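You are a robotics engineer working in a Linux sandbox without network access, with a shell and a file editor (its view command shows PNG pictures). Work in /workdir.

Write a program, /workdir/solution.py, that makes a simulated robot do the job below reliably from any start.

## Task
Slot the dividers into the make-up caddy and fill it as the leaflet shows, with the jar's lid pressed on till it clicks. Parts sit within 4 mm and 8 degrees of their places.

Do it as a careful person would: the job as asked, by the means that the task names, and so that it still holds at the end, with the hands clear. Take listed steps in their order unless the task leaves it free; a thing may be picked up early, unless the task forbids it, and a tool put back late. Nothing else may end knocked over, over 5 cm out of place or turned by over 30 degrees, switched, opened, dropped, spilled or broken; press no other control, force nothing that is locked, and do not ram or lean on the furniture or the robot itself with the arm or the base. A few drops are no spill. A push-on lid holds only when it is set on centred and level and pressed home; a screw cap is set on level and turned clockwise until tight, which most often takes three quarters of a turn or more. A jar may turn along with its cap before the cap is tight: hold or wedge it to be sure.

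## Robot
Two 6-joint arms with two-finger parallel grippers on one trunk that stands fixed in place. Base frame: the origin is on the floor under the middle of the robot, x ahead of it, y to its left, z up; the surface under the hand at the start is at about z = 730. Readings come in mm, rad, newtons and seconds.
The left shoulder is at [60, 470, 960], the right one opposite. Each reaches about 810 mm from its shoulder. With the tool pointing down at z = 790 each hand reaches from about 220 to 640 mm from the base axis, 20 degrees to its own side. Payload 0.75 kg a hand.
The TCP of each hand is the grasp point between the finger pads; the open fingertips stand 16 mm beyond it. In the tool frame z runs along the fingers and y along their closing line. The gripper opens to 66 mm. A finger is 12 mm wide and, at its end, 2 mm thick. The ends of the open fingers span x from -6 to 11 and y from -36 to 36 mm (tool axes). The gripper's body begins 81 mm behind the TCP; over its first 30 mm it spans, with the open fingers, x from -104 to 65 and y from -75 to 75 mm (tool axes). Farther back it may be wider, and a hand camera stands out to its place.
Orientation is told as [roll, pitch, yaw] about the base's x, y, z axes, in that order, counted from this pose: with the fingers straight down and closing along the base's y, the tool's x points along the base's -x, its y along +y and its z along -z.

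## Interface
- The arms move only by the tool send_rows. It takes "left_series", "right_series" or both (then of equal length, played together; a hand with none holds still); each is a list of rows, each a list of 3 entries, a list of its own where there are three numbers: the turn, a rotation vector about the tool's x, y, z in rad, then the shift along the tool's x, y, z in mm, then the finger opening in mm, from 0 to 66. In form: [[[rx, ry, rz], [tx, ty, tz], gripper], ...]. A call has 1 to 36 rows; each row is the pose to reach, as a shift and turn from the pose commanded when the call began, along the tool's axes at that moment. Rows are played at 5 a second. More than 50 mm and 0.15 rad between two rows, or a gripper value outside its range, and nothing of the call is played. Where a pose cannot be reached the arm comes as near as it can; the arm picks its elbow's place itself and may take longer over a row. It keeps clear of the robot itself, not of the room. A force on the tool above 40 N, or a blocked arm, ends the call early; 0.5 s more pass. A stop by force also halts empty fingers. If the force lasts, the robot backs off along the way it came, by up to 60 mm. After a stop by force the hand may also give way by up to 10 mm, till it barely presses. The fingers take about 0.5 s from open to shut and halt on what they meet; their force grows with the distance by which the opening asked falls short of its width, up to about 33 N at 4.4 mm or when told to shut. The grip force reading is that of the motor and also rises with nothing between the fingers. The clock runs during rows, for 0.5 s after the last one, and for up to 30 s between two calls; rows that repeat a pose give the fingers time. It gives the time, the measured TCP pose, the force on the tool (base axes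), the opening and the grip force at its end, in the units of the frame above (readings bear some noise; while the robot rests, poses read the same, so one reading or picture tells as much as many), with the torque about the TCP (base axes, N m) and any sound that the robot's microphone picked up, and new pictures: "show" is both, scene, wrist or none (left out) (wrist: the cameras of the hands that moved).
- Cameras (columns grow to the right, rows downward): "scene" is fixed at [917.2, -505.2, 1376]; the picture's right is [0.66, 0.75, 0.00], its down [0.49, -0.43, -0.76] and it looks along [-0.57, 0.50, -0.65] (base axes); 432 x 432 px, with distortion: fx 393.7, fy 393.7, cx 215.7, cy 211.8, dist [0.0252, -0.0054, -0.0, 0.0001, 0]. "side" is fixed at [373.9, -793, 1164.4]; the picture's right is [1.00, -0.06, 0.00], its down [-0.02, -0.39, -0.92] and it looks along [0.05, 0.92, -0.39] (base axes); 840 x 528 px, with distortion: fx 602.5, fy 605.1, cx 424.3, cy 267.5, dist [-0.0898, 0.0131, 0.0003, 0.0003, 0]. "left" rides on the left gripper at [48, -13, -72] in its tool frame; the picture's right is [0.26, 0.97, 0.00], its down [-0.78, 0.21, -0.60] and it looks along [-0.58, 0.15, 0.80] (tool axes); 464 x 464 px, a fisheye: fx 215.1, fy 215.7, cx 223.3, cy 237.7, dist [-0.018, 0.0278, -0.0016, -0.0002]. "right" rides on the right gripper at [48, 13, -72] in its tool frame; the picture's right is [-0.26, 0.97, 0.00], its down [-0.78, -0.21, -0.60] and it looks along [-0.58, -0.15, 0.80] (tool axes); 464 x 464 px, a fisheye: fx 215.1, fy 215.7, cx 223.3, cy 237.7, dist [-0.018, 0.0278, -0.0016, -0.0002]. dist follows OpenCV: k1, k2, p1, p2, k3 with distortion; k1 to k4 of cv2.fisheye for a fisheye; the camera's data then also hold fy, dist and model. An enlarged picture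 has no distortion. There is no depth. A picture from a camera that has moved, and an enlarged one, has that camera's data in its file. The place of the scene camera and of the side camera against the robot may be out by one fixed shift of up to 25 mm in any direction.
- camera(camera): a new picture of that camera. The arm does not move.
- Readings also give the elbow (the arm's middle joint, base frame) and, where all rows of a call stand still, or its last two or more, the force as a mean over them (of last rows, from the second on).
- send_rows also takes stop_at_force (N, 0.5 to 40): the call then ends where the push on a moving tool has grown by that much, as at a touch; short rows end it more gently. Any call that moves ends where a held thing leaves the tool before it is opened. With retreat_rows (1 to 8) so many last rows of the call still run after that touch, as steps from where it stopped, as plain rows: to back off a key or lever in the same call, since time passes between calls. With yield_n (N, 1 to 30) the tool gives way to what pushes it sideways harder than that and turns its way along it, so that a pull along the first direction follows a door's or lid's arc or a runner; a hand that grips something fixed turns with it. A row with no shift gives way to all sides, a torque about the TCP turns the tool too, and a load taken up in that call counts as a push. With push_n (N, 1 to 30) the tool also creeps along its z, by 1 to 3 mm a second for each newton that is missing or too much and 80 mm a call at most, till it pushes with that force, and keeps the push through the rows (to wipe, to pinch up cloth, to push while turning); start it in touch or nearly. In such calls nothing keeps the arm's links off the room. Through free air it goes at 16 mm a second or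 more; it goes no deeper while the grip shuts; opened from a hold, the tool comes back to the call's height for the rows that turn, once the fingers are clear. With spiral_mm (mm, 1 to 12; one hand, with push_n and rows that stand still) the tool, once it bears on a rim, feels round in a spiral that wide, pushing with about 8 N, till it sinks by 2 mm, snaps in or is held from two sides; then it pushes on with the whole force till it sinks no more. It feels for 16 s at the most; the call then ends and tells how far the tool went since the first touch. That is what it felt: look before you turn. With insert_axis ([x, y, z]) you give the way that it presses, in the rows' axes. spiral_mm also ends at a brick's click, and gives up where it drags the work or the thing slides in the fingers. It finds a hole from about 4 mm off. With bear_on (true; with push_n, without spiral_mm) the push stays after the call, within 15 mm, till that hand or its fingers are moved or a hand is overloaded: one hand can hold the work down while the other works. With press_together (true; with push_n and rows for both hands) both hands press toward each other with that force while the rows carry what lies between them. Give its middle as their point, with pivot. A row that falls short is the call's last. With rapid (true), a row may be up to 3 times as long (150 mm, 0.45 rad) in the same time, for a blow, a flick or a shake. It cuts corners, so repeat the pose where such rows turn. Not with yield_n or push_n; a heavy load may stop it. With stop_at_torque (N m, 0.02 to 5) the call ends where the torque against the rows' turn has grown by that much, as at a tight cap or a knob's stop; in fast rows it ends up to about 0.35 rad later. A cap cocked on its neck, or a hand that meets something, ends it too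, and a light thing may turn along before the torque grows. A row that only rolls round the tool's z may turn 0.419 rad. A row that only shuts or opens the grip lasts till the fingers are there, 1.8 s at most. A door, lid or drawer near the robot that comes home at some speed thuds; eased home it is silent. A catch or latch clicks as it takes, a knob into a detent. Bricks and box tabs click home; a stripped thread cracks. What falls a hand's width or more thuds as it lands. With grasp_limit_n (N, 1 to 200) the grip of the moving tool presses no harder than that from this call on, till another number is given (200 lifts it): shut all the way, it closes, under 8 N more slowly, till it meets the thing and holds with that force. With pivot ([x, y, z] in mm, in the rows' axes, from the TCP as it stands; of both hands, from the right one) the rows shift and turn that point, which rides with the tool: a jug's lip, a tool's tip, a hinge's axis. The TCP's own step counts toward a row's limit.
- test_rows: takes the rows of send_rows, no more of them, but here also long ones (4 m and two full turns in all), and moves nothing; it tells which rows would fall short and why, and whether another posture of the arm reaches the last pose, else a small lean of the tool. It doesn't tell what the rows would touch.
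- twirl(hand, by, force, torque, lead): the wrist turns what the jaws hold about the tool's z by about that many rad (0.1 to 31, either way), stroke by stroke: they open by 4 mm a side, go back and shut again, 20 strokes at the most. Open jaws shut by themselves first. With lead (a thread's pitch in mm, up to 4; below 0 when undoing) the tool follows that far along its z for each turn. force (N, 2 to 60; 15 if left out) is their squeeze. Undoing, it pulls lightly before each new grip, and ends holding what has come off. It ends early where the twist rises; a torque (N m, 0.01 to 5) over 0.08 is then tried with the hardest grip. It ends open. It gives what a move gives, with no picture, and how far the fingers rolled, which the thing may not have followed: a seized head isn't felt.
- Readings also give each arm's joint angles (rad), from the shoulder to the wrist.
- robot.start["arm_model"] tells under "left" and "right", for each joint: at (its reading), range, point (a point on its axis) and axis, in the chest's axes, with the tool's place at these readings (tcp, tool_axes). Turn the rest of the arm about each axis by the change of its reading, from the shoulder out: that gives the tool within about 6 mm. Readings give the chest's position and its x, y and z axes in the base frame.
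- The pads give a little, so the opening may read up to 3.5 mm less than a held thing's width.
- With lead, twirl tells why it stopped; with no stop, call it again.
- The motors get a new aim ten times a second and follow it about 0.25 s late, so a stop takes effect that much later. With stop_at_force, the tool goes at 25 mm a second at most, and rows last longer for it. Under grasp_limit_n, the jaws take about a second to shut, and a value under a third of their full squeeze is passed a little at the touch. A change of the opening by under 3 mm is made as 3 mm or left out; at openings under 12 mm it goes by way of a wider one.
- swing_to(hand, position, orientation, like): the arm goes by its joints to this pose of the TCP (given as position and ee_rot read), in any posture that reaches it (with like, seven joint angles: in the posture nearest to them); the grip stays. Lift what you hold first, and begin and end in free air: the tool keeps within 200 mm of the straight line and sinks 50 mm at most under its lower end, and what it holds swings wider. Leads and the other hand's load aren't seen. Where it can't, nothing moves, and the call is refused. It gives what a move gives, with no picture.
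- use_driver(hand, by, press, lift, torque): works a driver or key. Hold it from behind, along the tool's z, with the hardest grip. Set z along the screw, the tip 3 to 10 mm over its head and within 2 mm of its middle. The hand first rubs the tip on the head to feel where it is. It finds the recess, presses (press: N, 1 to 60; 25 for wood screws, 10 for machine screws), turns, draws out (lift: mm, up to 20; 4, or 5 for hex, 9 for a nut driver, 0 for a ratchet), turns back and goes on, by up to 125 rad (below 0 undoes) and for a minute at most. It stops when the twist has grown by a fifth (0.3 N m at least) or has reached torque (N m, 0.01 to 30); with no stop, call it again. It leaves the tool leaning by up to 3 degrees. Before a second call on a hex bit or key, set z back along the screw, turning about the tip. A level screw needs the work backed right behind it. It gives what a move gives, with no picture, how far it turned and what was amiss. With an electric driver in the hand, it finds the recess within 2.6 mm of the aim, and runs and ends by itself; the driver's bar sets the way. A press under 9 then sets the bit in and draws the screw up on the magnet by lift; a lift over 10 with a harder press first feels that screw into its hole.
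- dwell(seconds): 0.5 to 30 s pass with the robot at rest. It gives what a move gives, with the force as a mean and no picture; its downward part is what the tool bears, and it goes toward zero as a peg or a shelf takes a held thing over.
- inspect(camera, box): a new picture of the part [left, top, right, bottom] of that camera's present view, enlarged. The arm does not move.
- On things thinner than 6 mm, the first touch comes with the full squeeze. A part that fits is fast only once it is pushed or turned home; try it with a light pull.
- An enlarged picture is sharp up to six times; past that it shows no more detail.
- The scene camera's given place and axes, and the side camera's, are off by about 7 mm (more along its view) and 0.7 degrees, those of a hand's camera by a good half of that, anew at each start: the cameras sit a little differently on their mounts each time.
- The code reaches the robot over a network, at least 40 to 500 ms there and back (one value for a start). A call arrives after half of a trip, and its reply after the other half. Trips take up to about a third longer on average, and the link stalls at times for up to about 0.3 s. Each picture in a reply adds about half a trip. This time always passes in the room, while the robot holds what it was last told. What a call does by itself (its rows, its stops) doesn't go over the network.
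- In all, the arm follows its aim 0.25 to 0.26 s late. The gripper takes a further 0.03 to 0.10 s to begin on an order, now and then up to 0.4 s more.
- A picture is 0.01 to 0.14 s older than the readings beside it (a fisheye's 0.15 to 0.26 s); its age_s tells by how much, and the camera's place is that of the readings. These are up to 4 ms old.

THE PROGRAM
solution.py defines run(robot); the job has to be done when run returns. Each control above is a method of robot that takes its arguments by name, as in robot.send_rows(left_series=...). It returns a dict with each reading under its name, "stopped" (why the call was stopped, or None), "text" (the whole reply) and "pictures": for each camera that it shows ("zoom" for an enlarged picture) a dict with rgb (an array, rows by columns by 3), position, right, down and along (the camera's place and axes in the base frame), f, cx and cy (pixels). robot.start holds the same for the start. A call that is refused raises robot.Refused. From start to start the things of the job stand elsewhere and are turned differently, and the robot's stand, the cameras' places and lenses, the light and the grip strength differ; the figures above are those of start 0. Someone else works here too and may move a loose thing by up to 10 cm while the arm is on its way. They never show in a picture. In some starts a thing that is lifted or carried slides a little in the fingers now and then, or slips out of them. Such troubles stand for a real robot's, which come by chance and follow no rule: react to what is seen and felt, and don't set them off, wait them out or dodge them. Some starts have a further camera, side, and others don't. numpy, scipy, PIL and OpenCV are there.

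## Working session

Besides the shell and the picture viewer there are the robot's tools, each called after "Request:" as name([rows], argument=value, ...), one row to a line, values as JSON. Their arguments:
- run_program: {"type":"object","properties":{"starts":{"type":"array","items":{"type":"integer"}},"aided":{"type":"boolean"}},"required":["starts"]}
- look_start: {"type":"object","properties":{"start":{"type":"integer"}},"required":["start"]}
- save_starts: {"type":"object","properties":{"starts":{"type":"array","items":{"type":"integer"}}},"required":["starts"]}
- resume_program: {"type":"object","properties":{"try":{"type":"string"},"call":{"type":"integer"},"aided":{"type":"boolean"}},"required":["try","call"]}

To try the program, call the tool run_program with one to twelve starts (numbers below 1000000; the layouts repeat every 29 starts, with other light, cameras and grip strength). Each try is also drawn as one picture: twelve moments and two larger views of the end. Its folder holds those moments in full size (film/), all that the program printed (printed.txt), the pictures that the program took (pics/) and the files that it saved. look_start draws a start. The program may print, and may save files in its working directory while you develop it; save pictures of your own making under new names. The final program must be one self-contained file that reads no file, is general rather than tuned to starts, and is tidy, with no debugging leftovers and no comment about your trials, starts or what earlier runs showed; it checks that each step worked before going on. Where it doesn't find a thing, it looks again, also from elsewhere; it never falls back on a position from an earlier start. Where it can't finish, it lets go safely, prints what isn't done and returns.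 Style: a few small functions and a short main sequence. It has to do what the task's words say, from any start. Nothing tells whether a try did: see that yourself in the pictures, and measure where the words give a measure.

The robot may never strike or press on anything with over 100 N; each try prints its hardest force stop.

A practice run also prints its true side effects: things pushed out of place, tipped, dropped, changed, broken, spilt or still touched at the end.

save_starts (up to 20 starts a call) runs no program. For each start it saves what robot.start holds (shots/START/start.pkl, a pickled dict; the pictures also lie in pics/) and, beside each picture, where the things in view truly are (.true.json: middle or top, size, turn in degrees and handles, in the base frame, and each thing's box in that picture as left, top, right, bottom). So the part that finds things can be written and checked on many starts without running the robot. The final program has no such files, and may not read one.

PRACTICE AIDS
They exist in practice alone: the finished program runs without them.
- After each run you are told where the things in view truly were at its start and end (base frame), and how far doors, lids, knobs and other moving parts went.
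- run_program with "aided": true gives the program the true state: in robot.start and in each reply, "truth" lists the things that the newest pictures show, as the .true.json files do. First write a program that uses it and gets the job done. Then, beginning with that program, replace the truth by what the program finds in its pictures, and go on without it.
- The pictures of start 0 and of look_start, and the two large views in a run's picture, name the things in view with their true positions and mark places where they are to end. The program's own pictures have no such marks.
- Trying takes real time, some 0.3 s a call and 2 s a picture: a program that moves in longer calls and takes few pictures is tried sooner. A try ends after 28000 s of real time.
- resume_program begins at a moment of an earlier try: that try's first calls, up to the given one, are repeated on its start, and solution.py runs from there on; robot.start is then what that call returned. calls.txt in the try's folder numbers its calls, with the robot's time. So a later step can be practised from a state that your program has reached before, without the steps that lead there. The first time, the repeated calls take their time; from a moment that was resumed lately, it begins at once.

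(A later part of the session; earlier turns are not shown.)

```bash
cd /workdir; cat src/d_*.py src/e_*.py
```

```text
# ---------------------------------------------------------------- searching

BOARD_TOP = 740


def camera_pose(picture):
    axes = np.stack([picture["right"], picture["down"], picture["along"]], 1)
    return pose(Rotation.from_matrix(axes).as_matrix(), picture["position"])


def find_board(pictures):
    """The rough pose of the work board: a purple rectangle with wood around it and a wooden tray on it."""
    cell, half = 5, 130
    xs, ys = np.meshgrid(*[cell * np.arange(-half, half + 1)] * 2)
    floor = np.stack([xs, ys, 0 * xs], -1)
    votes = np.zeros(xs.shape, np.float32)
    centre = shift(450, 0, BOARD_TOP)
    for picture in pictures:
        view = View(picture, camera_pose(picture), None)
        pixels = view.project(apply(centre, floor))
        red, green, blue = view.sample(view.rgb, pixels).transpose(2, 0, 1) + 1.0
        purple = (8 * np.log(red * blue / green ** 2) - 0.4).clip(-0.8, 1)
        votes += purple * (view.shows(pixels) & (green > 70))
    pattern = sum(weight * ((np.abs(xs) <= width) & (np.abs(ys - y) <= depth))
                  for weight, width, depth, y in ((-1, 400, 200, 0), (2, 360, 160, 0), (-1.5, 120, 76, 45)))
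    options = []
    for heading in np.arange(-140, -39):
        rotation = cv2.getRotationMatrix2D((half, half), float(heading), 1)
        cover = cv2.filter2D(cv2.warpAffine(votes, rotation, votes.shape), -1, pattern, borderType=cv2.BORDER_CONSTANT)
        options.append((cover.max(), centre @ turn(z=heading * DEG) @ shift(*floor.reshape(-1, 3)[cover.argmax()])))
    return max(options, key=lambda option: option[0])[1]


def tint(colours):
    """Colours in a space where shading matters little."""
    red, green, blue = np.moveaxis(np.float32(colours), -1, 0)
    total = red + green + blue + 75
    return 2 * np.stack([np.arcsinh(13 * (red + blue - 2 * green) / total), np.arcsinh(7 * (red - blue) / total),
                         np.log(total)])


def likeness(seen, expected):
    purple, warm, light = seen - tint(expected)
    return -np.log1p((purple ** 2 + warm ** 2 + (np.abs(light) - 0.4).clip(0) ** 2).clip(max=9))


class Evidence:
    """A view set against what the known things alone would show."""

    def __init__(self, view, known):
        self.view, self.columns = view, len(view.rgb) // 2
        self.pixels = vector(*np.meshgrid(*[2 * np.arange(self.columns)] * 2)).reshape(-1, 2)
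        self.depth, expected, _ = view.expect(known, self.pixels)
        self.depth[~view.shows(self.pixels)] = 0
        self.seen = tint(cv2.blur(view.rgb, (3, 3))[::2, ::2].reshape(-1, 3))
        plain = (self.depth > 0) & (expected.sum(1) > 400)
        if plain.any():
            self.seen -= np.median(self.seen[:, plain] - tint(expected[plain]), 1)[:, None]
        self.usual = np.maximum(likeness(self.seen, expected), np.where(self.depth < np.inf, -9, -1))

    def explain(self, thing):
        depth, expected, _ = self.view.expect([thing], self.pixels)
        front = (depth < self.depth + 1) & (depth < np.inf)
        self.depth[front], self.usual[front] = depth[front], likeness(self.seen[:, front], expected[front]).clip(-0.5)

    def index(self, points):
        """The pixel of each point, and whether the point would be in sight."""
        column, row = np.moveaxis((self.view.project(points) / 2 + 0.5).astype(int).clip(0, self.columns - 1), -1, 0)
        index = row * self.columns + column
        return index, self.depth[index] + 3 > norm(points - self.view.pose[:3, 3], axis=-1)


def support(evidence, thing, poses, count=120, rivals=False):
    """For each pose, how much better the thing would explain the colours. Of rivals, a larger image counts more."""
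    points, normals, colours = thing.skin[:, :count]
    points, normals = apply(poses, points), apply(pose(poses[..., :3, :3]), normals)
    gain = weight = 0
    for one in evidence:
        index, visible = one.index(points)
        lines = (one.view.pose[:3, 3] - points) / 350
        shown = visible * np.einsum("...i,...i", normals, lines).clip(0) / (np.einsum("...i,...i", lines, lines) ** 1.5 + 0.1)
        gain += (shown * (likeness(one.seen[:, index], shaded(colours, normals)) - one.usual[index])).mean(-1)
        weight += shown.mean(-1)
    return gain / (0.15 + (np.mean(weight) if rivals else weight))


def suspects(evidence, thing, ground):
    """Rough poses, upright, tilted and lying, where the views show something unexplained; the likeliest first."""
    grid = vector(*np.meshgrid(np.arange(-560, 561, 8), np.arange(-200, 451, 8), (3, thing.middle[2]))).reshape(-1, 2, 3)
    odd = seen = 0
    for one in evidence:
        index, visible = one.index(grid)
        odd, seen = odd + visible * one.usual[index].clip(-1.2), seen + visible
    places = grid[np.argsort((odd / (seen + 0.7)).min(1))[:int(450 + 5 * thing.radius)], 0]
    places[:, 2] = 1e7 - trace(ground, 1e7 * UP, unit(places - 1e7 * UP))[0].clip(max=1e7 + 10)
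    found = []
    for lean, count in ((0, 3), (np.pi / 2, 5))[:1 if thing.name == "leaflet" else 2]:
        poses = turn(z=DICE.uniform(0, 2 * np.pi, (count, len(places)))) @ turn(x=lean) @ shift(*-thing.middle)
        poses = (shift(*places.T) @ shift(z=thing.high[1] if lean else thing.middle[2]) @ poses).reshape(-1, 4, 4)
        scores, middles = support(evidence, thing, poses, 24) + 0.15 * (lean == 0), apply(poses, thing.middle)
        for _ in range(4):
            best = scores.argmax()
            found += [(scores[best] - 0.1 * (lean == 0), poses[best], 0.2)] + [(scores[best], poses[best], 0)] * (lean == 0)
            scores[norm(middles - middles[best], axis=1) < 25] = -9
    return [entry[1:] for entry in sorted(found, key=lambda entry: -entry[0])]


def improve(evidence, thing, wobble, ground):
    """Shakes a resting thing's pose till it explains the colours best."""
    poses = np.array([thing.pose @ shift(*thing.middle)] * 6)
    sizes = np.array([thing.radius / 5, thing.radius / 5, 0, wobble, wobble, 0.4])
    for scale in 0.75 ** np.arange(6):
        poses = nudged(np.repeat(poses, 12, 0), DICE.normal(0, scale, (72, 6)) * sizes)
        resting = dropped(thing, poses @ shift(*-thing.middle), ground)
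        scores = support(evidence, thing, resting, 80 + int(thing.radius), True) - apply(resting, thing.middle)[:, 2] / 80
        poses = poses[np.argsort(-scores)[:6]]
    thing.pose = dropped(thing, poses[0] @ shift(*-thing.middle), ground)


def tilt(at):
    return np.arccos(np.clip(at[2, 2], -1, 1))


def upright(at):
    return pose(at=at[:3, 3]) @ turn(z=np.arctan2(at[1, 0], at[0, 0]))


def refine(views, thing, known):
    """Fits a resting thing to its edges, and returns the share of them that was found."""
    slack, blurs = thing.radius / 8, np.geomspace(3 + thing.radius / 20, 1.2, 4)
    if tilt(thing.pose) > 0.01:
        thing.cov = spread(slack, 8)
        share = fit(views, [thing], known, blurs)[thing].share
        if tilt(thing.pose) > 6 * DEG:
            return share
    thing.pose, thing.cov = dropped(thing, upright(thing.pose), known), spread((slack, slack, 0.05), (0.05, 0.05, 8))
    return fit(views, [thing], known, blurs)[thing].share


def plausible(thing, known):
    """Whether a thing can rest like that: outside the others, and aslant only on uneven ground."""
    nearby = shift(x=[0, 25, -25, 0, 0], y=[0, 0, 0, 25, -25]) @ thing.pose
    rises = dropped(thing, nearby, known)[:, 2, 3] - thing.pose[2, 3]
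    propped = np.ptp(rises) > 3 or abs(np.sin(2 * tilt(thing.pose))) < 0.2
    return propped and tilt(thing.pose) < 2 and rises[0] > -7 and clearance(apply(thing.pose, thing.feelers), known) > -6


def find(evidence, thing, known):
    """The pose where a thing's colours and edges are seen best, and how good that is."""
    best, merit = None, 0
    for at, wobble in suspects(evidence, thing, known)[:7]:
        twin = thing.moved(at)
        nearest = sorted(evidence, key=lambda one: norm(one.view.pose[:3, 3] - at[:3, 3])
                         - 500 * one.index(twin.centre())[1])[:4 + int(thing.radius / 35)]
        improve(nearest, twin, wobble, known)
        share = refine([one.view for one in nearest], twin, known)
        colours = support(evidence, twin, twin.pose)
        if share + 0.15 * colours > merit and colours > -0.1 and plausible(twin, known):
            best, merit = twin.pose, share + 0.15 * colours
            if share > (0.85 if tilt(best) else 0.72):
                break
    return best, merit


def search(views, things, known):
    """Looks for things anywhere on the table, and settles the clear cases first. Returns those that it found."""
    evidence, found = [Evidence(view, known) for view in views], []
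    for need, thing in itertools.product((0.85, 0.7), things):
        at, merit = (None, 0) if thing in found else find(evidence, thing, known + found)
        if merit > need or merit > 0.76 and tilt(at) == 0:
            thing.pose = at
            found.append(thing)
            for one in evidence:
                one.explain(thing)
    return found


def check(views, thing, at, known):
    """How well the views show a thing at a pose."""
    twin = thing.moved(at, spread(0.5, 0.5))
    return fit(views, [twin], known, (2, 1.2))[twin]


# ---------------------------------------------------------------- the arms

UPPER_ARM, FOREARM, HAND = (59.55, 0, 300), 300, 199.7
LOWEST, HIGHEST = np.array([-2.6, -1.5, 0.6, -1.9, 0.08, -2.8]), np.array([2.6, 1.215, 2.75, 1.9, 2.05, 2.8])
FRICTION = np.array([2.8, 9, 10, 4.5, 5.3, 3]) / 1e3
DRAG, GIVE = np.array([[0, 21, 0, 0, 0, 0], [0, 4.3, 3.4, 9.5, 8.7, 0]]) / 1e6
FIRST_DOUBT = block_diag(spread((25, 25, 4), (0.5, 0.5, 3)), np.eye(6) * (2 * DEG) ** 2, spread(1.5, 0.4))
RUN_UP = 0.004
FAST, BRISK, SLOW = 42, 14, 6


class Trouble(Exception):
    """A step did not go as planned."""


def forward(joints):
    """The tool's pose as seen from the shoulder."""
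    waist, shoulder, elbow, twist, wrist, roll = np.moveaxis(joints, -1, 0)
    return (turn(z=waist) @ turn(y=shoulder) @ shift(*UPPER_ARM) @ turn(y=elbow) @ turn(z=twist)
            @ shift(z=FOREARM) @ turn(y=wrist) @ turn(z=roll) @ shift(z=HAND))


def backward(tool):
    """The joint angles for a tool pose; where that is out of reach, the arm stays a little bent."""
    x, y, z = np.moveaxis(apply(tool, -HAND * UP), -1, 0)
    upper, kink = norm(UPPER_ARM), np.arctan2(UPPER_ARM[0], UPPER_ARM[2])
    bend = np.arccos(np.clip((x * x + y * y + z * z - upper ** 2 - FOREARM ** 2) / (2 * upper * FOREARM), -1, 0.94))
    slope = np.arctan2(np.hypot(x, y), z) - np.arctan2(FOREARM * np.sin(bend), upper + FOREARM * np.cos(bend))
    rest = turn(y=-slope - bend) @ turn(z=-np.arctan2(y, x)) @ tool
    return vector(np.arctan2(y, x), slope - kink, bend + kink, np.arctan2(rest[..., 1, 2], rest[..., 0, 2]),
                  np.arccos(rest[..., 2, 2].clip(-1, 1)), np.arctan2(rest[..., 2, 1], -rest[..., 2, 0]))


def lead(joints, trend, push=0):
    """How far the commands must lead the joints, against friction and weight, and to push down with a force."""
    heights = forward(joints + 1e-4 * np.eye(7, 6))[:, 2, 3]
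    levers = (heights[:6] - heights[6]) / 1e-4
    return GIVE * (5.7 - push) * levers + trend * (FRICTION + DRAG * np.abs(levers))


def between(start, end, step=15):
    """Poses along the straight way from one pose to another."""
    change = offset(start, end)
    count = int(max(norm(change[:3]), 100 * norm(change[3:])) / step) + 1
    return nudged(start, np.outer(np.arange(1, count + 1) / count, change))


class Arm:
    """One arm in the board's frame, with what the pictures have taught about its errors."""

    def __init__(self, robot, name, base):
        self.robot, self.name, self.side = robot, name, 1 if name == "left" else -1
        self.base, self.shoulder = base, shift(60, 470 * self.side, 960)
        self.errors, self.doubt = np.zeros(18), FIRST_DOUBT
        self.load, self.grip, self.hold, self.opening, self.exit = None, None, pose(), 66, UP
        self.read(robot.start)
        self.aim, self.trend = self.joints, np.zeros(6)
        self.command = self.joints + lead(self.joints, 0) * 0.75
        self.mount = inverse(self.shoulder @ forward(self.joints)) @ camera_pose(robot.start["pictures"][name])
        self.mount[:3, 3] = 48, -13 * self.side, -73.6

    @property
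    def outward(self):
        return self.base[:3, 1] * self.side

    def read(self, reply):
        rot = Rotation.from_euler("xyz", reply[self.name + "_ee_rot"]).as_matrix() * (-1, 1, -1)
        self.joints = backward(inverse(self.shoulder) @ pose(rot, reply[self.name + "_position"]))
        self.width, self.force = reply[self.name + "_opening"], reply[self.name + "_force"]
        if self.load and ("snap" in reply["text"] or "click" in reply["text"]):
            self.load.clicked = True

    def ends(self, errors):
        """The true pose of the shoulder, and the true tool as seen from the nominal one."""
        return nudged(self.base @ self.shoulder, errors[..., :6]), nudged(pose(), errors[..., 12:])

    def tool(self, joints=None, change=0):
        errors = self.errors + change
        shoulder, tip = self.ends(errors)
        return shoulder @ forward((self.joints if joints is None else joints) + errors[..., 6:12]) @ tip

    def solve(self, tool):
        shoulder, tip = self.ends(self.errors)
        return backward(inverse(shoulder) @ tool @ inverse(tip)) - self.errors[6:12]

    def sensitivity(self, joints):
        """The camera's pose, and how that changes with the arm's errors."""
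        cameras = self.tool(joints, 1e-5 * np.eye(19, 18)) @ self.mount
        return cameras[-1], np.array([offset(cameras[-1], camera) for camera in cameras[:-1]]).T / 1e-5

    def view(self, picture, joints):
        camera, slopes = self.sensitivity(joints)
        jaws = Thing("jaws", fingers(self.width) + palm(self.width, self.side)[:2], inverse(self.mount))
        load = [self.load.moved(jaws.pose @ self.hold)] if self.load else []
        return View(picture, camera, slopes @ self.doubt @ slopes.T, [jaws] + load)

    def learn(self, view, cov, joints):
        """Updates the arm's errors from a camera pose that was fitted to a picture."""
        camera, slopes = self.sensitivity(joints)
        gain = self.doubt @ slopes.T @ inverse(view.cov)
        self.errors = self.errors + gain @ offset(camera, view.pose)
        self.doubt = self.doubt - gain @ (view.cov - cov) @ gain.T

    def forget(self, travel):
        """Lets the doubt grow with the joints' travel."""
        drift = block_diag(spread(0.3, 0.01), np.eye(6) * (0.03 * DEG) ** 2, spread(0.5, 0.12))
        self.doubt = self.doubt + drift * min(0.1 + 2 * travel, 1)

    def find_mount(self, pictures):
        """Finds the camera's place on the gripper from pictures of the open fingers."""
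        tips, steps = Thing("fingers", fingers(66), DOWN), []
        rest = Thing("knuckles and backdrop", palm(66, self.side)[:2] + [Drum(900, 50, 900, 60, WHITE)], DOWN)
        tips.cov = spread(1e-3, 1e-3)
        for picture in pictures:
            view = View(picture, DOWN @ self.mount, spread(3, 0.25))
            fit([view], [tips], [rest], (8, 4, 2, 1.2))
            steps.append(offset(self.mount, DOWN @ view.pose))
        self.mount = nudged(self.mount, np.median(steps, 0))

    def send(self, commands):
        steps = [offset(pose(), step) for step in inverse(forward(self.command)) @ forward(commands)]
        rows = [[step[3:].tolist(), step[:3].tolist(), float(self.opening)] for step in steps]
        try:
            reply = self.robot.send_rows(**{self.name + "_series": rows})
        except self.robot.Refused as refusal:
            raise Trouble(refusal)
        self.command = commands[-1]
        self.read(reply)
        if reply["stopped"]:
            self.command = self.aim = self.joints
            raise Trouble(reply["stopped"])

    def follow(self, path, pace):
        """Goes through joint positions, easing in and out, at up to pace mm a row."""
        commands, costs, self.trend = [self.command], [0], np.zeros(6)
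        self.forget(norm(path[-1] - self.aim))
        for joints in path:
            change = offset(forward(self.aim), forward(joints))
            self.trend = (self.trend * (self.trend * (joints - self.aim) > 0) + (joints - self.aim) / RUN_UP).clip(-1, 1)
            commands += [at + lead(at, self.trend) for at in (self.aim, joints)]
            costs += [30 * norm(commands[-2] - commands[-3]), max(norm(change[:3]), 330 * norm(change[3:])) / pace]
            self.aim = joints
        clock = np.cumsum(np.array(costs) + 1e-6)
        ticks = clock[-1] * (1 - np.cos(np.linspace(0, np.pi, int(clock[-1] * np.pi / 2) + 3)[1:])) / 2
        rows = vector(*[np.interp(ticks, clock, angles) for angles in np.transpose(commands)])
        for first in range(0, len(rows), 36):
            self.send(rows[first:first + 36])

    def line(self, target, pace):
        self.follow(self.solve(between(self.tool(self.aim), target)), pace)

    def settle(self, gain=1.0):
        """Notes how far the free arm has come to rest off its aim, so that the next move makes up for it."""
        self.command = self.command + gain * (self.joints - self.aim)

    def approach(self, target, out, play):
        """Comes to a pose against a direction, and again till the readings are within play of it."""
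        goal, probe = self.solve(target), self.hold[:3, 3] if self.load else np.zeros(3)
        for attempt in range(4):
            *way, before = self.solve(between(self.tool(self.aim), shift(*8 * out) @ target))
            self.follow([*way, before - RUN_UP * np.sign(goal - before), goal], BRISK)
            self.settle(1 / (1.3 + attempt / 2))
            miss = apply(self.tool(), probe) - apply(target, probe)
            if norm(miss - 0.6 * out * (miss @ out)) < play:
                return

    def push(self, force):
        self.send(np.linspace(self.command, self.aim + lead(self.aim, self.trend, force), 4)[1:])

    def set_jaws(self, opening):
        self.opening = opening
        self.send(np.array([self.command] * 3))

    def grips(self, excess=3):
        return -4.5 < self.width - self.grip.width < excess and self.width > 2

    def snap(self):
        """A picture, taken once the arm has come to rest."""
        time.sleep(0.3)
        return self.robot.camera(camera=self.name)["pictures"][self.name]

    def zoom(self, points):
        """An enlarged picture of some points."""
        view = self.view(self.robot.start["pictures"][self.name], self.joints)
        pixels = view.project(points)
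        half = np.clip(np.ptp(pixels, axis=0).max() / 2 + 20, 40, 130)
        middle = ((pixels.min(0) + pixels.max(0)) / 2).clip(half + 20, len(view.rgb) - half - 20)
        frame = np.r_[middle - half, middle + half].astype(int).tolist()
        return self.robot.inspect(camera=self.name, box=frame)["pictures"]["zoom"]

    def over(self, point):
        """The joint angles that hold the tool straight down at a point, or as near to it as the arm reaches."""
        x, y, _ = point - apply(self.base, self.shoulder[:3, 3])
        return self.solve(shift(*point) @ turn(z=(np.arctan2(y, x) + np.pi / 2) / 2) @ DOWN)

    def body(self):
        return Thing("hand", fingers(self.width) + palm(self.width, self.side), self.tool())
```

```bash
cd /workdir; cat src/f_*.py src/g_*.py
```

```text
# ---------------------------------------------------------------- planning

HARD = 9
PADS = np.array([3, 0, 10])
LEANS = np.arange(-138, 139, 6) * DEG
PROFILE = Thing("hand", [plate(solid.corners[:, ::2], (-9, 9), BLACK) for solid in fingers(0)[1:] + palm(0, 1)[1:]])
Grip = namedtuple("Grip", "x z width opening")

GRIPS = {
    "short divider": [Grip(x, 22, 5, 20) for x in (-16, 16, -44, 44)],
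    "handle divider": [Grip(x, z, 6, 24) for x, z in ((0, 87), (-38, 82), (38, 82))],
    "cotton pad jar": [Grip(0, z, 54, 66) for z in (44, 14)],
    "toner bottle": [Grip(0, 106, 26, 42), Grip(0, 72, 54, 66), Grip(0, 35, 54, 66)],
    "brush stand": [Grip(0, z, 56, 66) for z in (45, 14)] + [Grip(-3, 47, 56, 66)],
    "jar lid": [Grip(0, 22, 18, 34), Grip(0, 9, 56, 66)],
    "blusher brush": [Grip(0, z, 12, 40) for z in (68, 90, 58, 46, 20)],
    "cold cream jar": [Grip(0, z, 55, 66) for z in (46, 14)],
    "cologne bottle": [Grip(0, 70, 26, 40), Grip(0, 35, 52, 66), Grip(0, 16, 52, 66)],
    "lipstick holder": [Grip(0, z, 58, 66) for z in (44, 14)],
    "gold lipstick": [Grip(0, z, 20, 30) for z in (53, 59, 35, 16)],
}


def spins(name):
    """The turns about its own axis that leave a part's shape the same."""
    count = {"short divider": 2, "handle divider": 2, "lipstick holder": 4}.get(name, 48)
    return turn(z=np.arange(count) * 2 * np.pi / count)


@cache
def hand_feelers(width, opening, side):
    """Points on the open hand, and on its fingers when shut to a width."""
    return np.vstack([Thing("hand", [solid]).feelers for solid in fingers(width) + fingers(opening) + palm(opening, side)])


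@cache
def grasps(name):
    """All grips and leans in which the hand fits round a part, with the tool's pose on the part."""
    found = []
    for grip in GRIPS[name]:
        tools = shift(grip.x, 0, grip.z) @ turn(y=np.pi - LEANS) @ shift(*-PADS)
        gaps = clearance(apply(tools, hand_feelers(grip.width + 4, grip.opening, 1)), [Thing(name, SHAPES[name])])
        found += [(grip, lean, tool) for lean, tool, gap in zip(LEANS, tools, gaps) if gap > 0.5]
    grips, leans, tools = zip(*found)
    return grips, np.array(leans), np.array(tools)


def crowding(gap):
    return np.where(gap > -0.7, 3 / np.maximum(gap, 0.5) + 12 * (0.5 - gap).clip(0), np.inf)


def strain(arm, tools):
    """How near tool poses are to full stretch and to the joints' limits; inf beyond them."""
    joints = arm.solve(tools)
    room = np.minimum(joints - LOWEST, HIGHEST - joints).min(-1)
    _, _, elbow, twist, wrist, roll = np.moveaxis(joints, -1, 0)
    costs = 0.15 / (np.abs(room) + 0.06) + 0.1 * (twist ** 2 + roll ** 2) + 0.6 / elbow ** 4 + 0.06 / wrist ** 2
    return np.where(room > 0, costs, np.inf)


def effort(arm, tools, grip, out, obstacles):
    """How awkward it is to come to tool poses against a direction; inf where it cannot be done."""
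    ways = shift(*np.outer(out, (0, 30, 90)))[:, None] @ tools
    costs = strain(arm, ways).max(0)
    costs[(tools[:, :3, 2] @ out > -0.15) | (np.abs(tools[:, :3, 1] @ out) > 0.55)] = np.inf
    sound = costs < np.inf
    if sound.any() and obstacles:
        points = apply(ways[:2, sound], hand_feelers(grip.width, grip.opening, arm.side))
        costs[sound] += crowding(clearance(points, obstacles).min(0))
    return costs


def passing(giver, takers):
    """How awkward it is for two hands, in these poses on a part, to hold it at once. They must shut the same way."""
    takers, points = inverse(giver) @ takers, np.unique(PROFILE.feelers * (1, 0, 1), axis=0)
    costs = 3 + 4 * crowding(clearance(apply(takers, points), [PROFILE]) - 7) + 5 * (-0.5 - takers[..., 2, 2]).clip(0)
    return np.where(np.abs(takers[..., 1, 1]) > 0.98, costs, np.inf)


@cache
def handovers(name):
    tools = grasps(name)[2]
    return np.array([passing(tool, turn(z=[0, np.pi])[:, None] @ tools).min(0) for tool in tools])


def free_spots(part, obstacles):
    """Poses on the mat where a part can be stood for a while."""
    poses = shift(*np.mgrid[-320:321:20, -120:121:20].reshape(2, -1))
    standing = [thing for thing in obstacles if thing.name not in ("table", "board")]
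    room = clearance(apply(poses, np.outer((8, 25, 60), UP)), standing, 70.0) - part.high[0]
    room -= norm(poses[:, :2, 3] - (0, -100), axis=1) / 10
    spots = []
    while len(spots) < 4 and room.max() > 0 and part.name in STABLE:
        spots.append(poses[room.argmax()])
        room[norm(poses[:, :2, 3] - spots[-1][:2, 3], axis=1) < 70] = 0
    return [spot @ turn(z=angle * DEG) for spot in spots for angle in ((0, 30, 60) if "holder" in part.name else (0,))]


def meeting(arms, tools):
    """A pose in the air where both hands, in these poses on a part, get at it from their own sides."""
    poses = arms[0].base @ shift(460, 0, BOARD_TOP + 270) @ pose(Rotation.random(6000, DICE).as_matrix())
    poses = poses @ shift(*-tools[0][:3, 3])
    costs = 0
    for arm, tool in zip(arms, tools):
        pointing = (inverse(arm.base) @ poses @ tool)[:, :3, 2]
        costs += effort(arm, poses @ tool, None, arm.outward, []) + pointing @ (0, 3 * arm.side, 1)
    return poses[costs.argmin()]


class Step(namedtuple("Step", "part base seat stops play force", defaults=((0,), 3, 3))):
    """A part's seat on a base; the heights above it of the rim and of further checks; the play; the push home."""

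    def goal(self, height=0):
        return shift(z=height) @ self.base.pose @ self.seat


class Route:
    """The easiest way for a step's part: straight to its seat, or changing grip on the mat or in the air."""

    def __init__(self, arms, step, obstacles):
        self.arms, self.step, self.part, self.obstacles = arms, step, step.part, obstacles
        self.grips, leans, self.tools = grasps(self.part.name)
        self.spins, self.spots = spins(self.part.name), None
        unhandy = ((leans - 25 * DEG) / (45 * DEG)) ** 2 + [
            0.2 * GRIPS[self.part.name].index(grip) + (grip.x / 25) ** 2 for grip in self.grips]
        self.to_go = {arm: self.efforts(arm, step.goal()).min(1) + unhandy for arm in arms}

    def efforts(self, arm, at, out=UP, extra=()):
        """The effort of holding the part at a pose, by grasp and spin."""
        costs = []
        for grip in dict.fromkeys(self.grips):
            tools = at @ self.spins @ self.tools[[one is grip for one in self.grips], None]
            costs.append(effort(arm, tools.reshape(-1, 4, 4), grip, out, [*self.obstacles, *extra]))
        return np.concatenate(costs).reshape(-1, len(self.spins))

    def add_detours(self):
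        poses = free_spots(self.part, self.obstacles)
        tables = [{arm: self.efforts(arm, at).min(1) for arm in self.arms} for at in poses]
        for arm, other in [self.arms, self.arms[::-1]] * 3:
            onward = [3 + min((table[taker] + self.to_go[taker]).min() for taker in self.arms) for table in tables]
            by_air = (handovers(self.part.name) + self.to_go[other]).min(1)
            self.to_go[arm] = np.min([self.to_go[arm], by_air] + [table[arm] + rest for table, rest in zip(tables, onward)], 0)
        self.spots = list(zip(poses, onward))

    def choose(self, offers):
        """The cheapest offer. Detours are weighed only if the straight way is hard."""
        best = min(offers(), key=lambda offer: offer[0])
        if self.spots is None and best[0] > 6:
            self.add_detours()
            return self.choose(offers)
        return best

    def grasp(self, giver=None):
        """The cost, arm, grip, tool pose on the part and way out for taking it, from a giver if there is one.

        Beside a lying part the fingertips may just touch the ground.
        """
        at = shift(z=3 * (tilt(self.part.pose) > 1 and not giver)) @ self.part.pose

        def offers():
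            for arm in [arm for arm in self.arms if arm is not giver]:
                out, extra = (arm.outward, [giver.body()]) if giver else (UP, [])
                costs = self.efforts(arm, at, out, extra) + self.to_go[arm][:, None]
                costs += passing(inverse(giver.hold), self.spins @ self.tools[:, None]) if giver else 0
                index, spin = np.unravel_index(costs.argmin(), costs.shape)
                yield costs.min(), arm, self.grips[index], self.spins[spin] @ self.tools[index], out
        return self.choose(offers)

    def next_stop(self, arm, other, toll):
        """The cost, kind and pose of the next stop for the part in an arm's hand. A detour costs a toll."""
        held = inverse(arm.hold)

        def offers():
            for at, onward in [(self.step.goal(), 0)] + [(at, rest + toll) for at, rest in self.spots or ()]:
                costs = effort(arm, at @ self.spins @ held, arm.grip, UP, self.obstacles)
                yield costs.min() + onward, "spot" if onward else "goal", at @ self.spins[costs.argmin()]
            if self.spots is not None:
                takers = turn(z=np.arctan2(-held[0, 1], held[1, 1]) + [0, np.pi])[:, None] @ self.tools
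                costs = passing(held, takers) + self.to_go[other]
                yield costs.min() + toll, "air", meeting((arm, other), (held, takers.reshape(-1, 4, 4)[costs.argmin()]))
        return self.choose(offers)


def rehearse(things, steps):
    """Twins of things, standing as they will after some steps."""
    scene = {thing: thing.moved(thing.pose) for thing in things}
    for step in steps:
        scene[step.part].pose = scene[step.base].pose @ step.seat
    return scene


def difficulty(arms, things, steps):
    """The cost of the last of some steps, once the others are done."""
    scene, last = rehearse(things, steps[:-1]), steps[-1]
    return Route(arms, last._replace(part=scene.pop(last.part), base=scene[last.base]), [*scene.values()]).grasp()[0]


def clearing(arms, things, board, steps):
    """Steps that first stand aside the parts that would be hard to get at, or in the way, when their turn comes."""
    asides = []
    for count, step in enumerate(steps, 1):
        cost = difficulty(arms, things, asides + steps[:count])
        near = sorted((later.part for later in steps[count:]), key=lambda part: norm(part.centre() - step.part.centre()))
        for part in [step.part, *near[:2], step.part]:
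            if cost < HARD or any(aside.part is part for aside in asides):
                continue
            for spot in free_spots(part, [*rehearse(things, asides).values()])[:1]:
                trial = asides + [Step(part, board, spot)]
                first, then = difficulty(arms, things, trial), difficulty(arms, things, trial + steps[:count])
                if first < np.inf and first + then <= cost:
                    asides, cost = trial, then
    return asides


# ---------------------------------------------------------------- the work bench

LOOKOUTS = np.array([(300, -50, 270), (330, 130, 240), (120, 120, 240), (100, -50, 240)])
WIDE = (14, 8, 4, 2, 1.2)
RACKED = [("short divider", shift(-218) @ turn(z=np.pi / 2)), ("short divider", shift(-268) @ turn(z=np.pi / 2)),
          ("handle divider", shift(-318) @ turn(z=np.pi / 2)), ("blusher brush", shift(325, 115))]
LOOSE = ["toner bottle", "brush stand", "jar lid", "lipstick holder", "cotton pad jar", "cold cream jar",
         "cologne bottle"] + ["gold lipstick"] * 4


def leeway(thing):
    """How far a resting thing may lie from where it was last seen."""
    if tilt(thing.pose) > 4 * DEG:
        return spread((1.5, 1.5, 0.5), 1.5)
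    size = {"board": 0.01, "socket": 0.01, "tray": 0.6}.get(thing.name, 1.5)
    return spread((size, size, 0.01), (0.01, 0.01, size / 2))


class Bench:
    """Both arms and all that stands on the table, in the board's frame."""

    def __init__(self, robot):
        self.pictures = robot.start["pictures"]
        base = inverse(find_board(self.pictures.values()))
        self.arms = [Arm(robot, name, base) for name in ("left", "right")]
        self.scenery = [Thing(name, SHAPES[name]) for name in ("trunk", "leaflet", "table", "rack")]
        self.fixtures = [Thing(name, SHAPES[name]) for name in ("board", "tray", "socket")]
        (self.trunk, leaflet, self.table, _), (self.board, self.tray, _) = self.scenery, self.fixtures
        self.trunk.pose, self.tray.pose = base, shift(y=45)
        self.lost = [leaflet] + [Thing(name, SHAPES[name]) for name in LOOSE]
        self.parts = [Thing(name, SHAPES[name], at) for name, at in RACKED] + self.lost[1:]
        self.seated, self.haunts = {}, {}
        self.first_shots = [(arm, self.pictures[arm.name], arm.joints) for arm in self.arms]

    def calibrate(self, shots):
        """Finds the board, the cameras' mounts, the arms' errors and the robot's trunk for the first time."""
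        self.trunk.pose = inverse(find_board([*self.pictures.values()] + [picture for _, picture, _ in shots]))
        for arm in self.arms:
            arm.base = self.trunk.pose
            arm.find_mount([picture for taker, picture, _ in shots if taker is arm])
        views = []
        for arm, picture, joints in shots:
            arm.doubt = arm.doubt + FIRST_DOUBT / 10
            views.append(self.register(arm, picture, joints, WIDE)[0])
        left, right = [arm.ends(arm.errors)[0][:2, 3] for arm in self.arms]
        self.trunk.pose = shift(*(left + right) / 2, -BOARD_TOP) @ turn(z=np.arctan2(*(right - left) * (1, -1))) @ shift(-60)
        self.trunk.cov = spread((8, 0.1, 0.1), (0.01, 0.01, 1), self.trunk.pose)
        fit(views, [self.trunk], [self.table, self.board], WIDE[1:])

    def known(self, things):
        """Those of some things that rest at a known place."""
        return [thing for thing in things if thing not in self.lost + [arm.load for arm in self.arms]]

    def obstacles(self, but=None):
        return [thing for thing in self.known(self.scenery + self.fixtures + self.parts) if thing is not but]

    def other(self, arm):
        return self.arms[arm is self.arms[0]]

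    def carrier(self):
        return next((arm for arm in self.arms if arm.load), None)

    def place(self, step):
        """Where a step's part belongs in the tray, even if the part that it sits in is a little off."""
        return self.seated[step.base].goal() @ step.seat if step.base in self.seated else step.goal()

    def register(self, arm, picture, joints, blurs=(7, 3, 1.2)):
        """Fits a picture's camera and the resting things that it shows. Returns the view and each thing's match."""
        other, things = self.other(arm), self.known(self.fixtures + self.parts)
        cover = self.known(self.scenery) + [other.body()] + ([other.load.moved(other.tool() @ other.hold)] if other.load else [])
        for attempt in range(4):
            view, twins = arm.view(picture, joints), [thing.moved(thing.pose, leeway(thing)) for thing in things]
            view.pose = nudged(view.pose, DICE.multivariate_normal(np.zeros(6), view.cov) * (attempt > 1))
            matches = fit([view], twins, cover, WIDE if attempt else blurs)
            if matches[view].share > 0.55:
                arm.learn(view, matches[view].cov, joints)
                for thing, twin in zip(things, twins):
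                    if matches[twin].share > 0.45 and matches[twin].count > 20:
                        thing.pose = twin.pose
                for part, step in self.seated.items():
                    part.pose = step.goal() if step.play < 1 else part.pose
                view.cov = 4 * matches[view].cov
                break
            arm.forget(1)
        else:
            view = arm.view(picture, joints)
        return view, {thing: matches[twin] for thing, twin in zip(things, twins)}

    def tour(self):
        """Pictures from above the whole table, each time from somewhat different places."""
        shots = []
        for arm in self.arms:
            self.park(self.other(arm))
            arm.opening = 0 if arm.load else 66
            for point in LOOKOUTS * (-arm.side, 1, 1) + DICE.uniform(-25, 25, (4, 3)) * (1, 1, 0):
                self.travel(arm, arm.over(point))
                shots.append((arm, arm.snap(), arm.joints))
        self.park(arm)
        return shots

    def survey(self):
        """Checks that all parts are where they were, and looks for those that are not, in up to three tours."""
        views = []
        for _ in range(3):
            views, shots = views[-4:], self.first_shots + self.tour()
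            if self.first_shots:
                self.first_shots = []
                self.calibrate(shots)
            for arm, picture, joints in shots:
                arm.forget(1)
                views.append(self.register(arm, picture, joints, (4, 2, 1.2))[0])
            for part in self.known(self.parts):
                match = check(views, part, part.pose, self.obstacles(part))
                if match.share < (0.3 if part in self.seated else 0.45) and match.count > 30:
                    self.lost.append(part)
            for part, at in [(part, at) for part in self.lost for at in self.haunts.get(part, ())]:
                if part in self.lost and check(views, part, at, self.obstacles()).share > 0.6:
                    part.pose = at
                    self.lost.remove(part)
            for thing in search(views, self.lost, self.obstacles()) if self.lost else ():
                self.lost.remove(thing)
                self.seated.pop(thing, None)
            if not self.lost:
                return

    def look(self, arm):
        return self.register(arm, arm.snap(), arm.joints)

    def examine(self, arm, part):
        """Finds a part's whole pose, as seen from one arm and checked from the other, also where it has slid."""
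        other, carrier, (own, _) = self.other(arm), self.carrier(), self.look(arm)
        tool = (carrier or arm).tool()
        start = tool @ carrier.hold if carrier else part.pose
        second, _ = self.register(other, other.zoom(part.moved(start).corners()), other.joints)
        second.cov, own.cov = second.cov + spread(0.3, 0.03), spread(1e-3, 1e-4)
        own.riders, second.riders, best = (), (), (-1, None, None)
        cover = self.obstacles(part) + [arm.body(), other.body()]
        for slide in np.linspace(0, 1, 20)[:, None] ** 0.5 * DICE.normal(size=(20, 6)) * (6, 0, 8, 0, 0.3, 0):
            slid = tool @ nudged(shift(*PADS), slide) @ shift(*-PADS) @ inverse(tool) @ start
            twin = part.moved(slid, spread((2, 1, 2), (0.7, 3, 0.7), tool))
            matches = fit([copy.copy(own), copy.copy(second)], [twin], cover, (8, 4, 2, 1.2))
            best = max(best, (matches[twin].share - 0.04 * slide.any(), twin.pose, matches), key=lambda option: option[0])
            if best[0] > 0.68:
                break
        self.dbg = [f"{m.share:.2f}/{m.count}" for m in best[2].values()], *list(best[2])[1:], start
        if best[0] < 0.35:
            raise Trouble(f"the {part.name} cannot be made out")
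        part.pose = best[1]
        if carrier:
            carrier.hold = inverse(tool) @ part.pose

    def watch(self, arm, tool):
        """Brings the other arm's camera to where it sees best this arm's load at a tool pose."""
        watcher, part = self.other(arm), arm.load.moved(tool @ arm.hold)
        x, y, _ = part.centre() - apply(watcher.base, watcher.shoulder[:3, 3])
        heading, lean = np.mgrid[-45:46:15, 30:61:15].reshape(2, -1) * DEG
        tools = (shift(*part.centre()) @ turn(z=np.arctan2(y, x) + heading) @ turn(y=-lean)
                 @ shift(z=220) @ turn(y=np.pi + 12 * DEG) @ shift(x=-30))
        watcher.opening, watcher.exit = 66, watcher.outward
        costs = strain(watcher, tools) + (35 - self.clearance(watcher, tools))
        cover = self.obstacles() + [arm.body().moved(tool)]
        for index, eye in enumerate((tools @ watcher.mount)[:, :3, 3]):
            lines = apply(part.pose, part.feelers) - eye
            hidden = trace(cover, eye, unit(lines))[0] < norm(lines, axis=1)
            costs[index] += 4 * hidden.mean() - 1.5 * abs(unit(lines[0]) @ tool[:3, 1])
        self.travel(watcher, watcher.solve(tools[costs.argmin()]))
        self.look(watcher)

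    def clearance(self, arm, tools):
        """How clear a hand and its load are of everything else at some tool poses."""
        points = hand_feelers(arm.opening, arm.opening, arm.side)
        if arm.load:
            points = np.vstack([hand_feelers(arm.grip.width, arm.grip.opening, arm.side), apply(arm.hold, arm.load.feelers)])
        other = self.other(arm)
        return clearance(apply(tools, points), self.obstacles() + [other.body()] + [other.load] * bool(other.load), 35.0)

    def travel(self, arm, goal):
        """Goes to some joint angles, on a way that is high enough to keep clear of everything."""
        ends, options = arm.tool(np.array([arm.aim, goal])), []
        for level in range(60, 341, 40):
            stops = [arm.aim, *arm.solve(shift(z=(level - ends[:, 2, 3]).clip(0)) @ ends).clip(LOWEST, HIGHEST), goal]
            path = np.vstack([np.linspace(a, b, int(14 * np.abs(b - a).max()) + 2)[1:] for a, b in zip(stops, stops[1:])])
            options.append((((35 - self.clearance(arm, arm.tool(path))) ** 3).sum() + 2 * level, path))
        arm.follow(min(options, key=lambda option: option[0])[1], FAST)
        arm.settle()

    def park(self, arm):
        home = arm.over(LOOKOUTS[0] * (-arm.side, 1, 1) if arm.load else apply(arm.base, (300, 450 * arm.side, 1030)))
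        if norm(home - arm.aim) > 0.3:
            self.travel(arm, home)

    def standoff(self, arm, tool, out):
        """The nearest pose along a way out at which the hand and its load are well clear."""
        tools = shift(*np.outer(out, np.arange(20, 141, 10))) @ tool
        return tools[np.r_[self.clearance(arm, tools[:-1]) > 16, True].argmax()]

    def retreat(self, arm):
        arm.line(self.standoff(arm, arm.tool(), arm.exit), BRISK)
```

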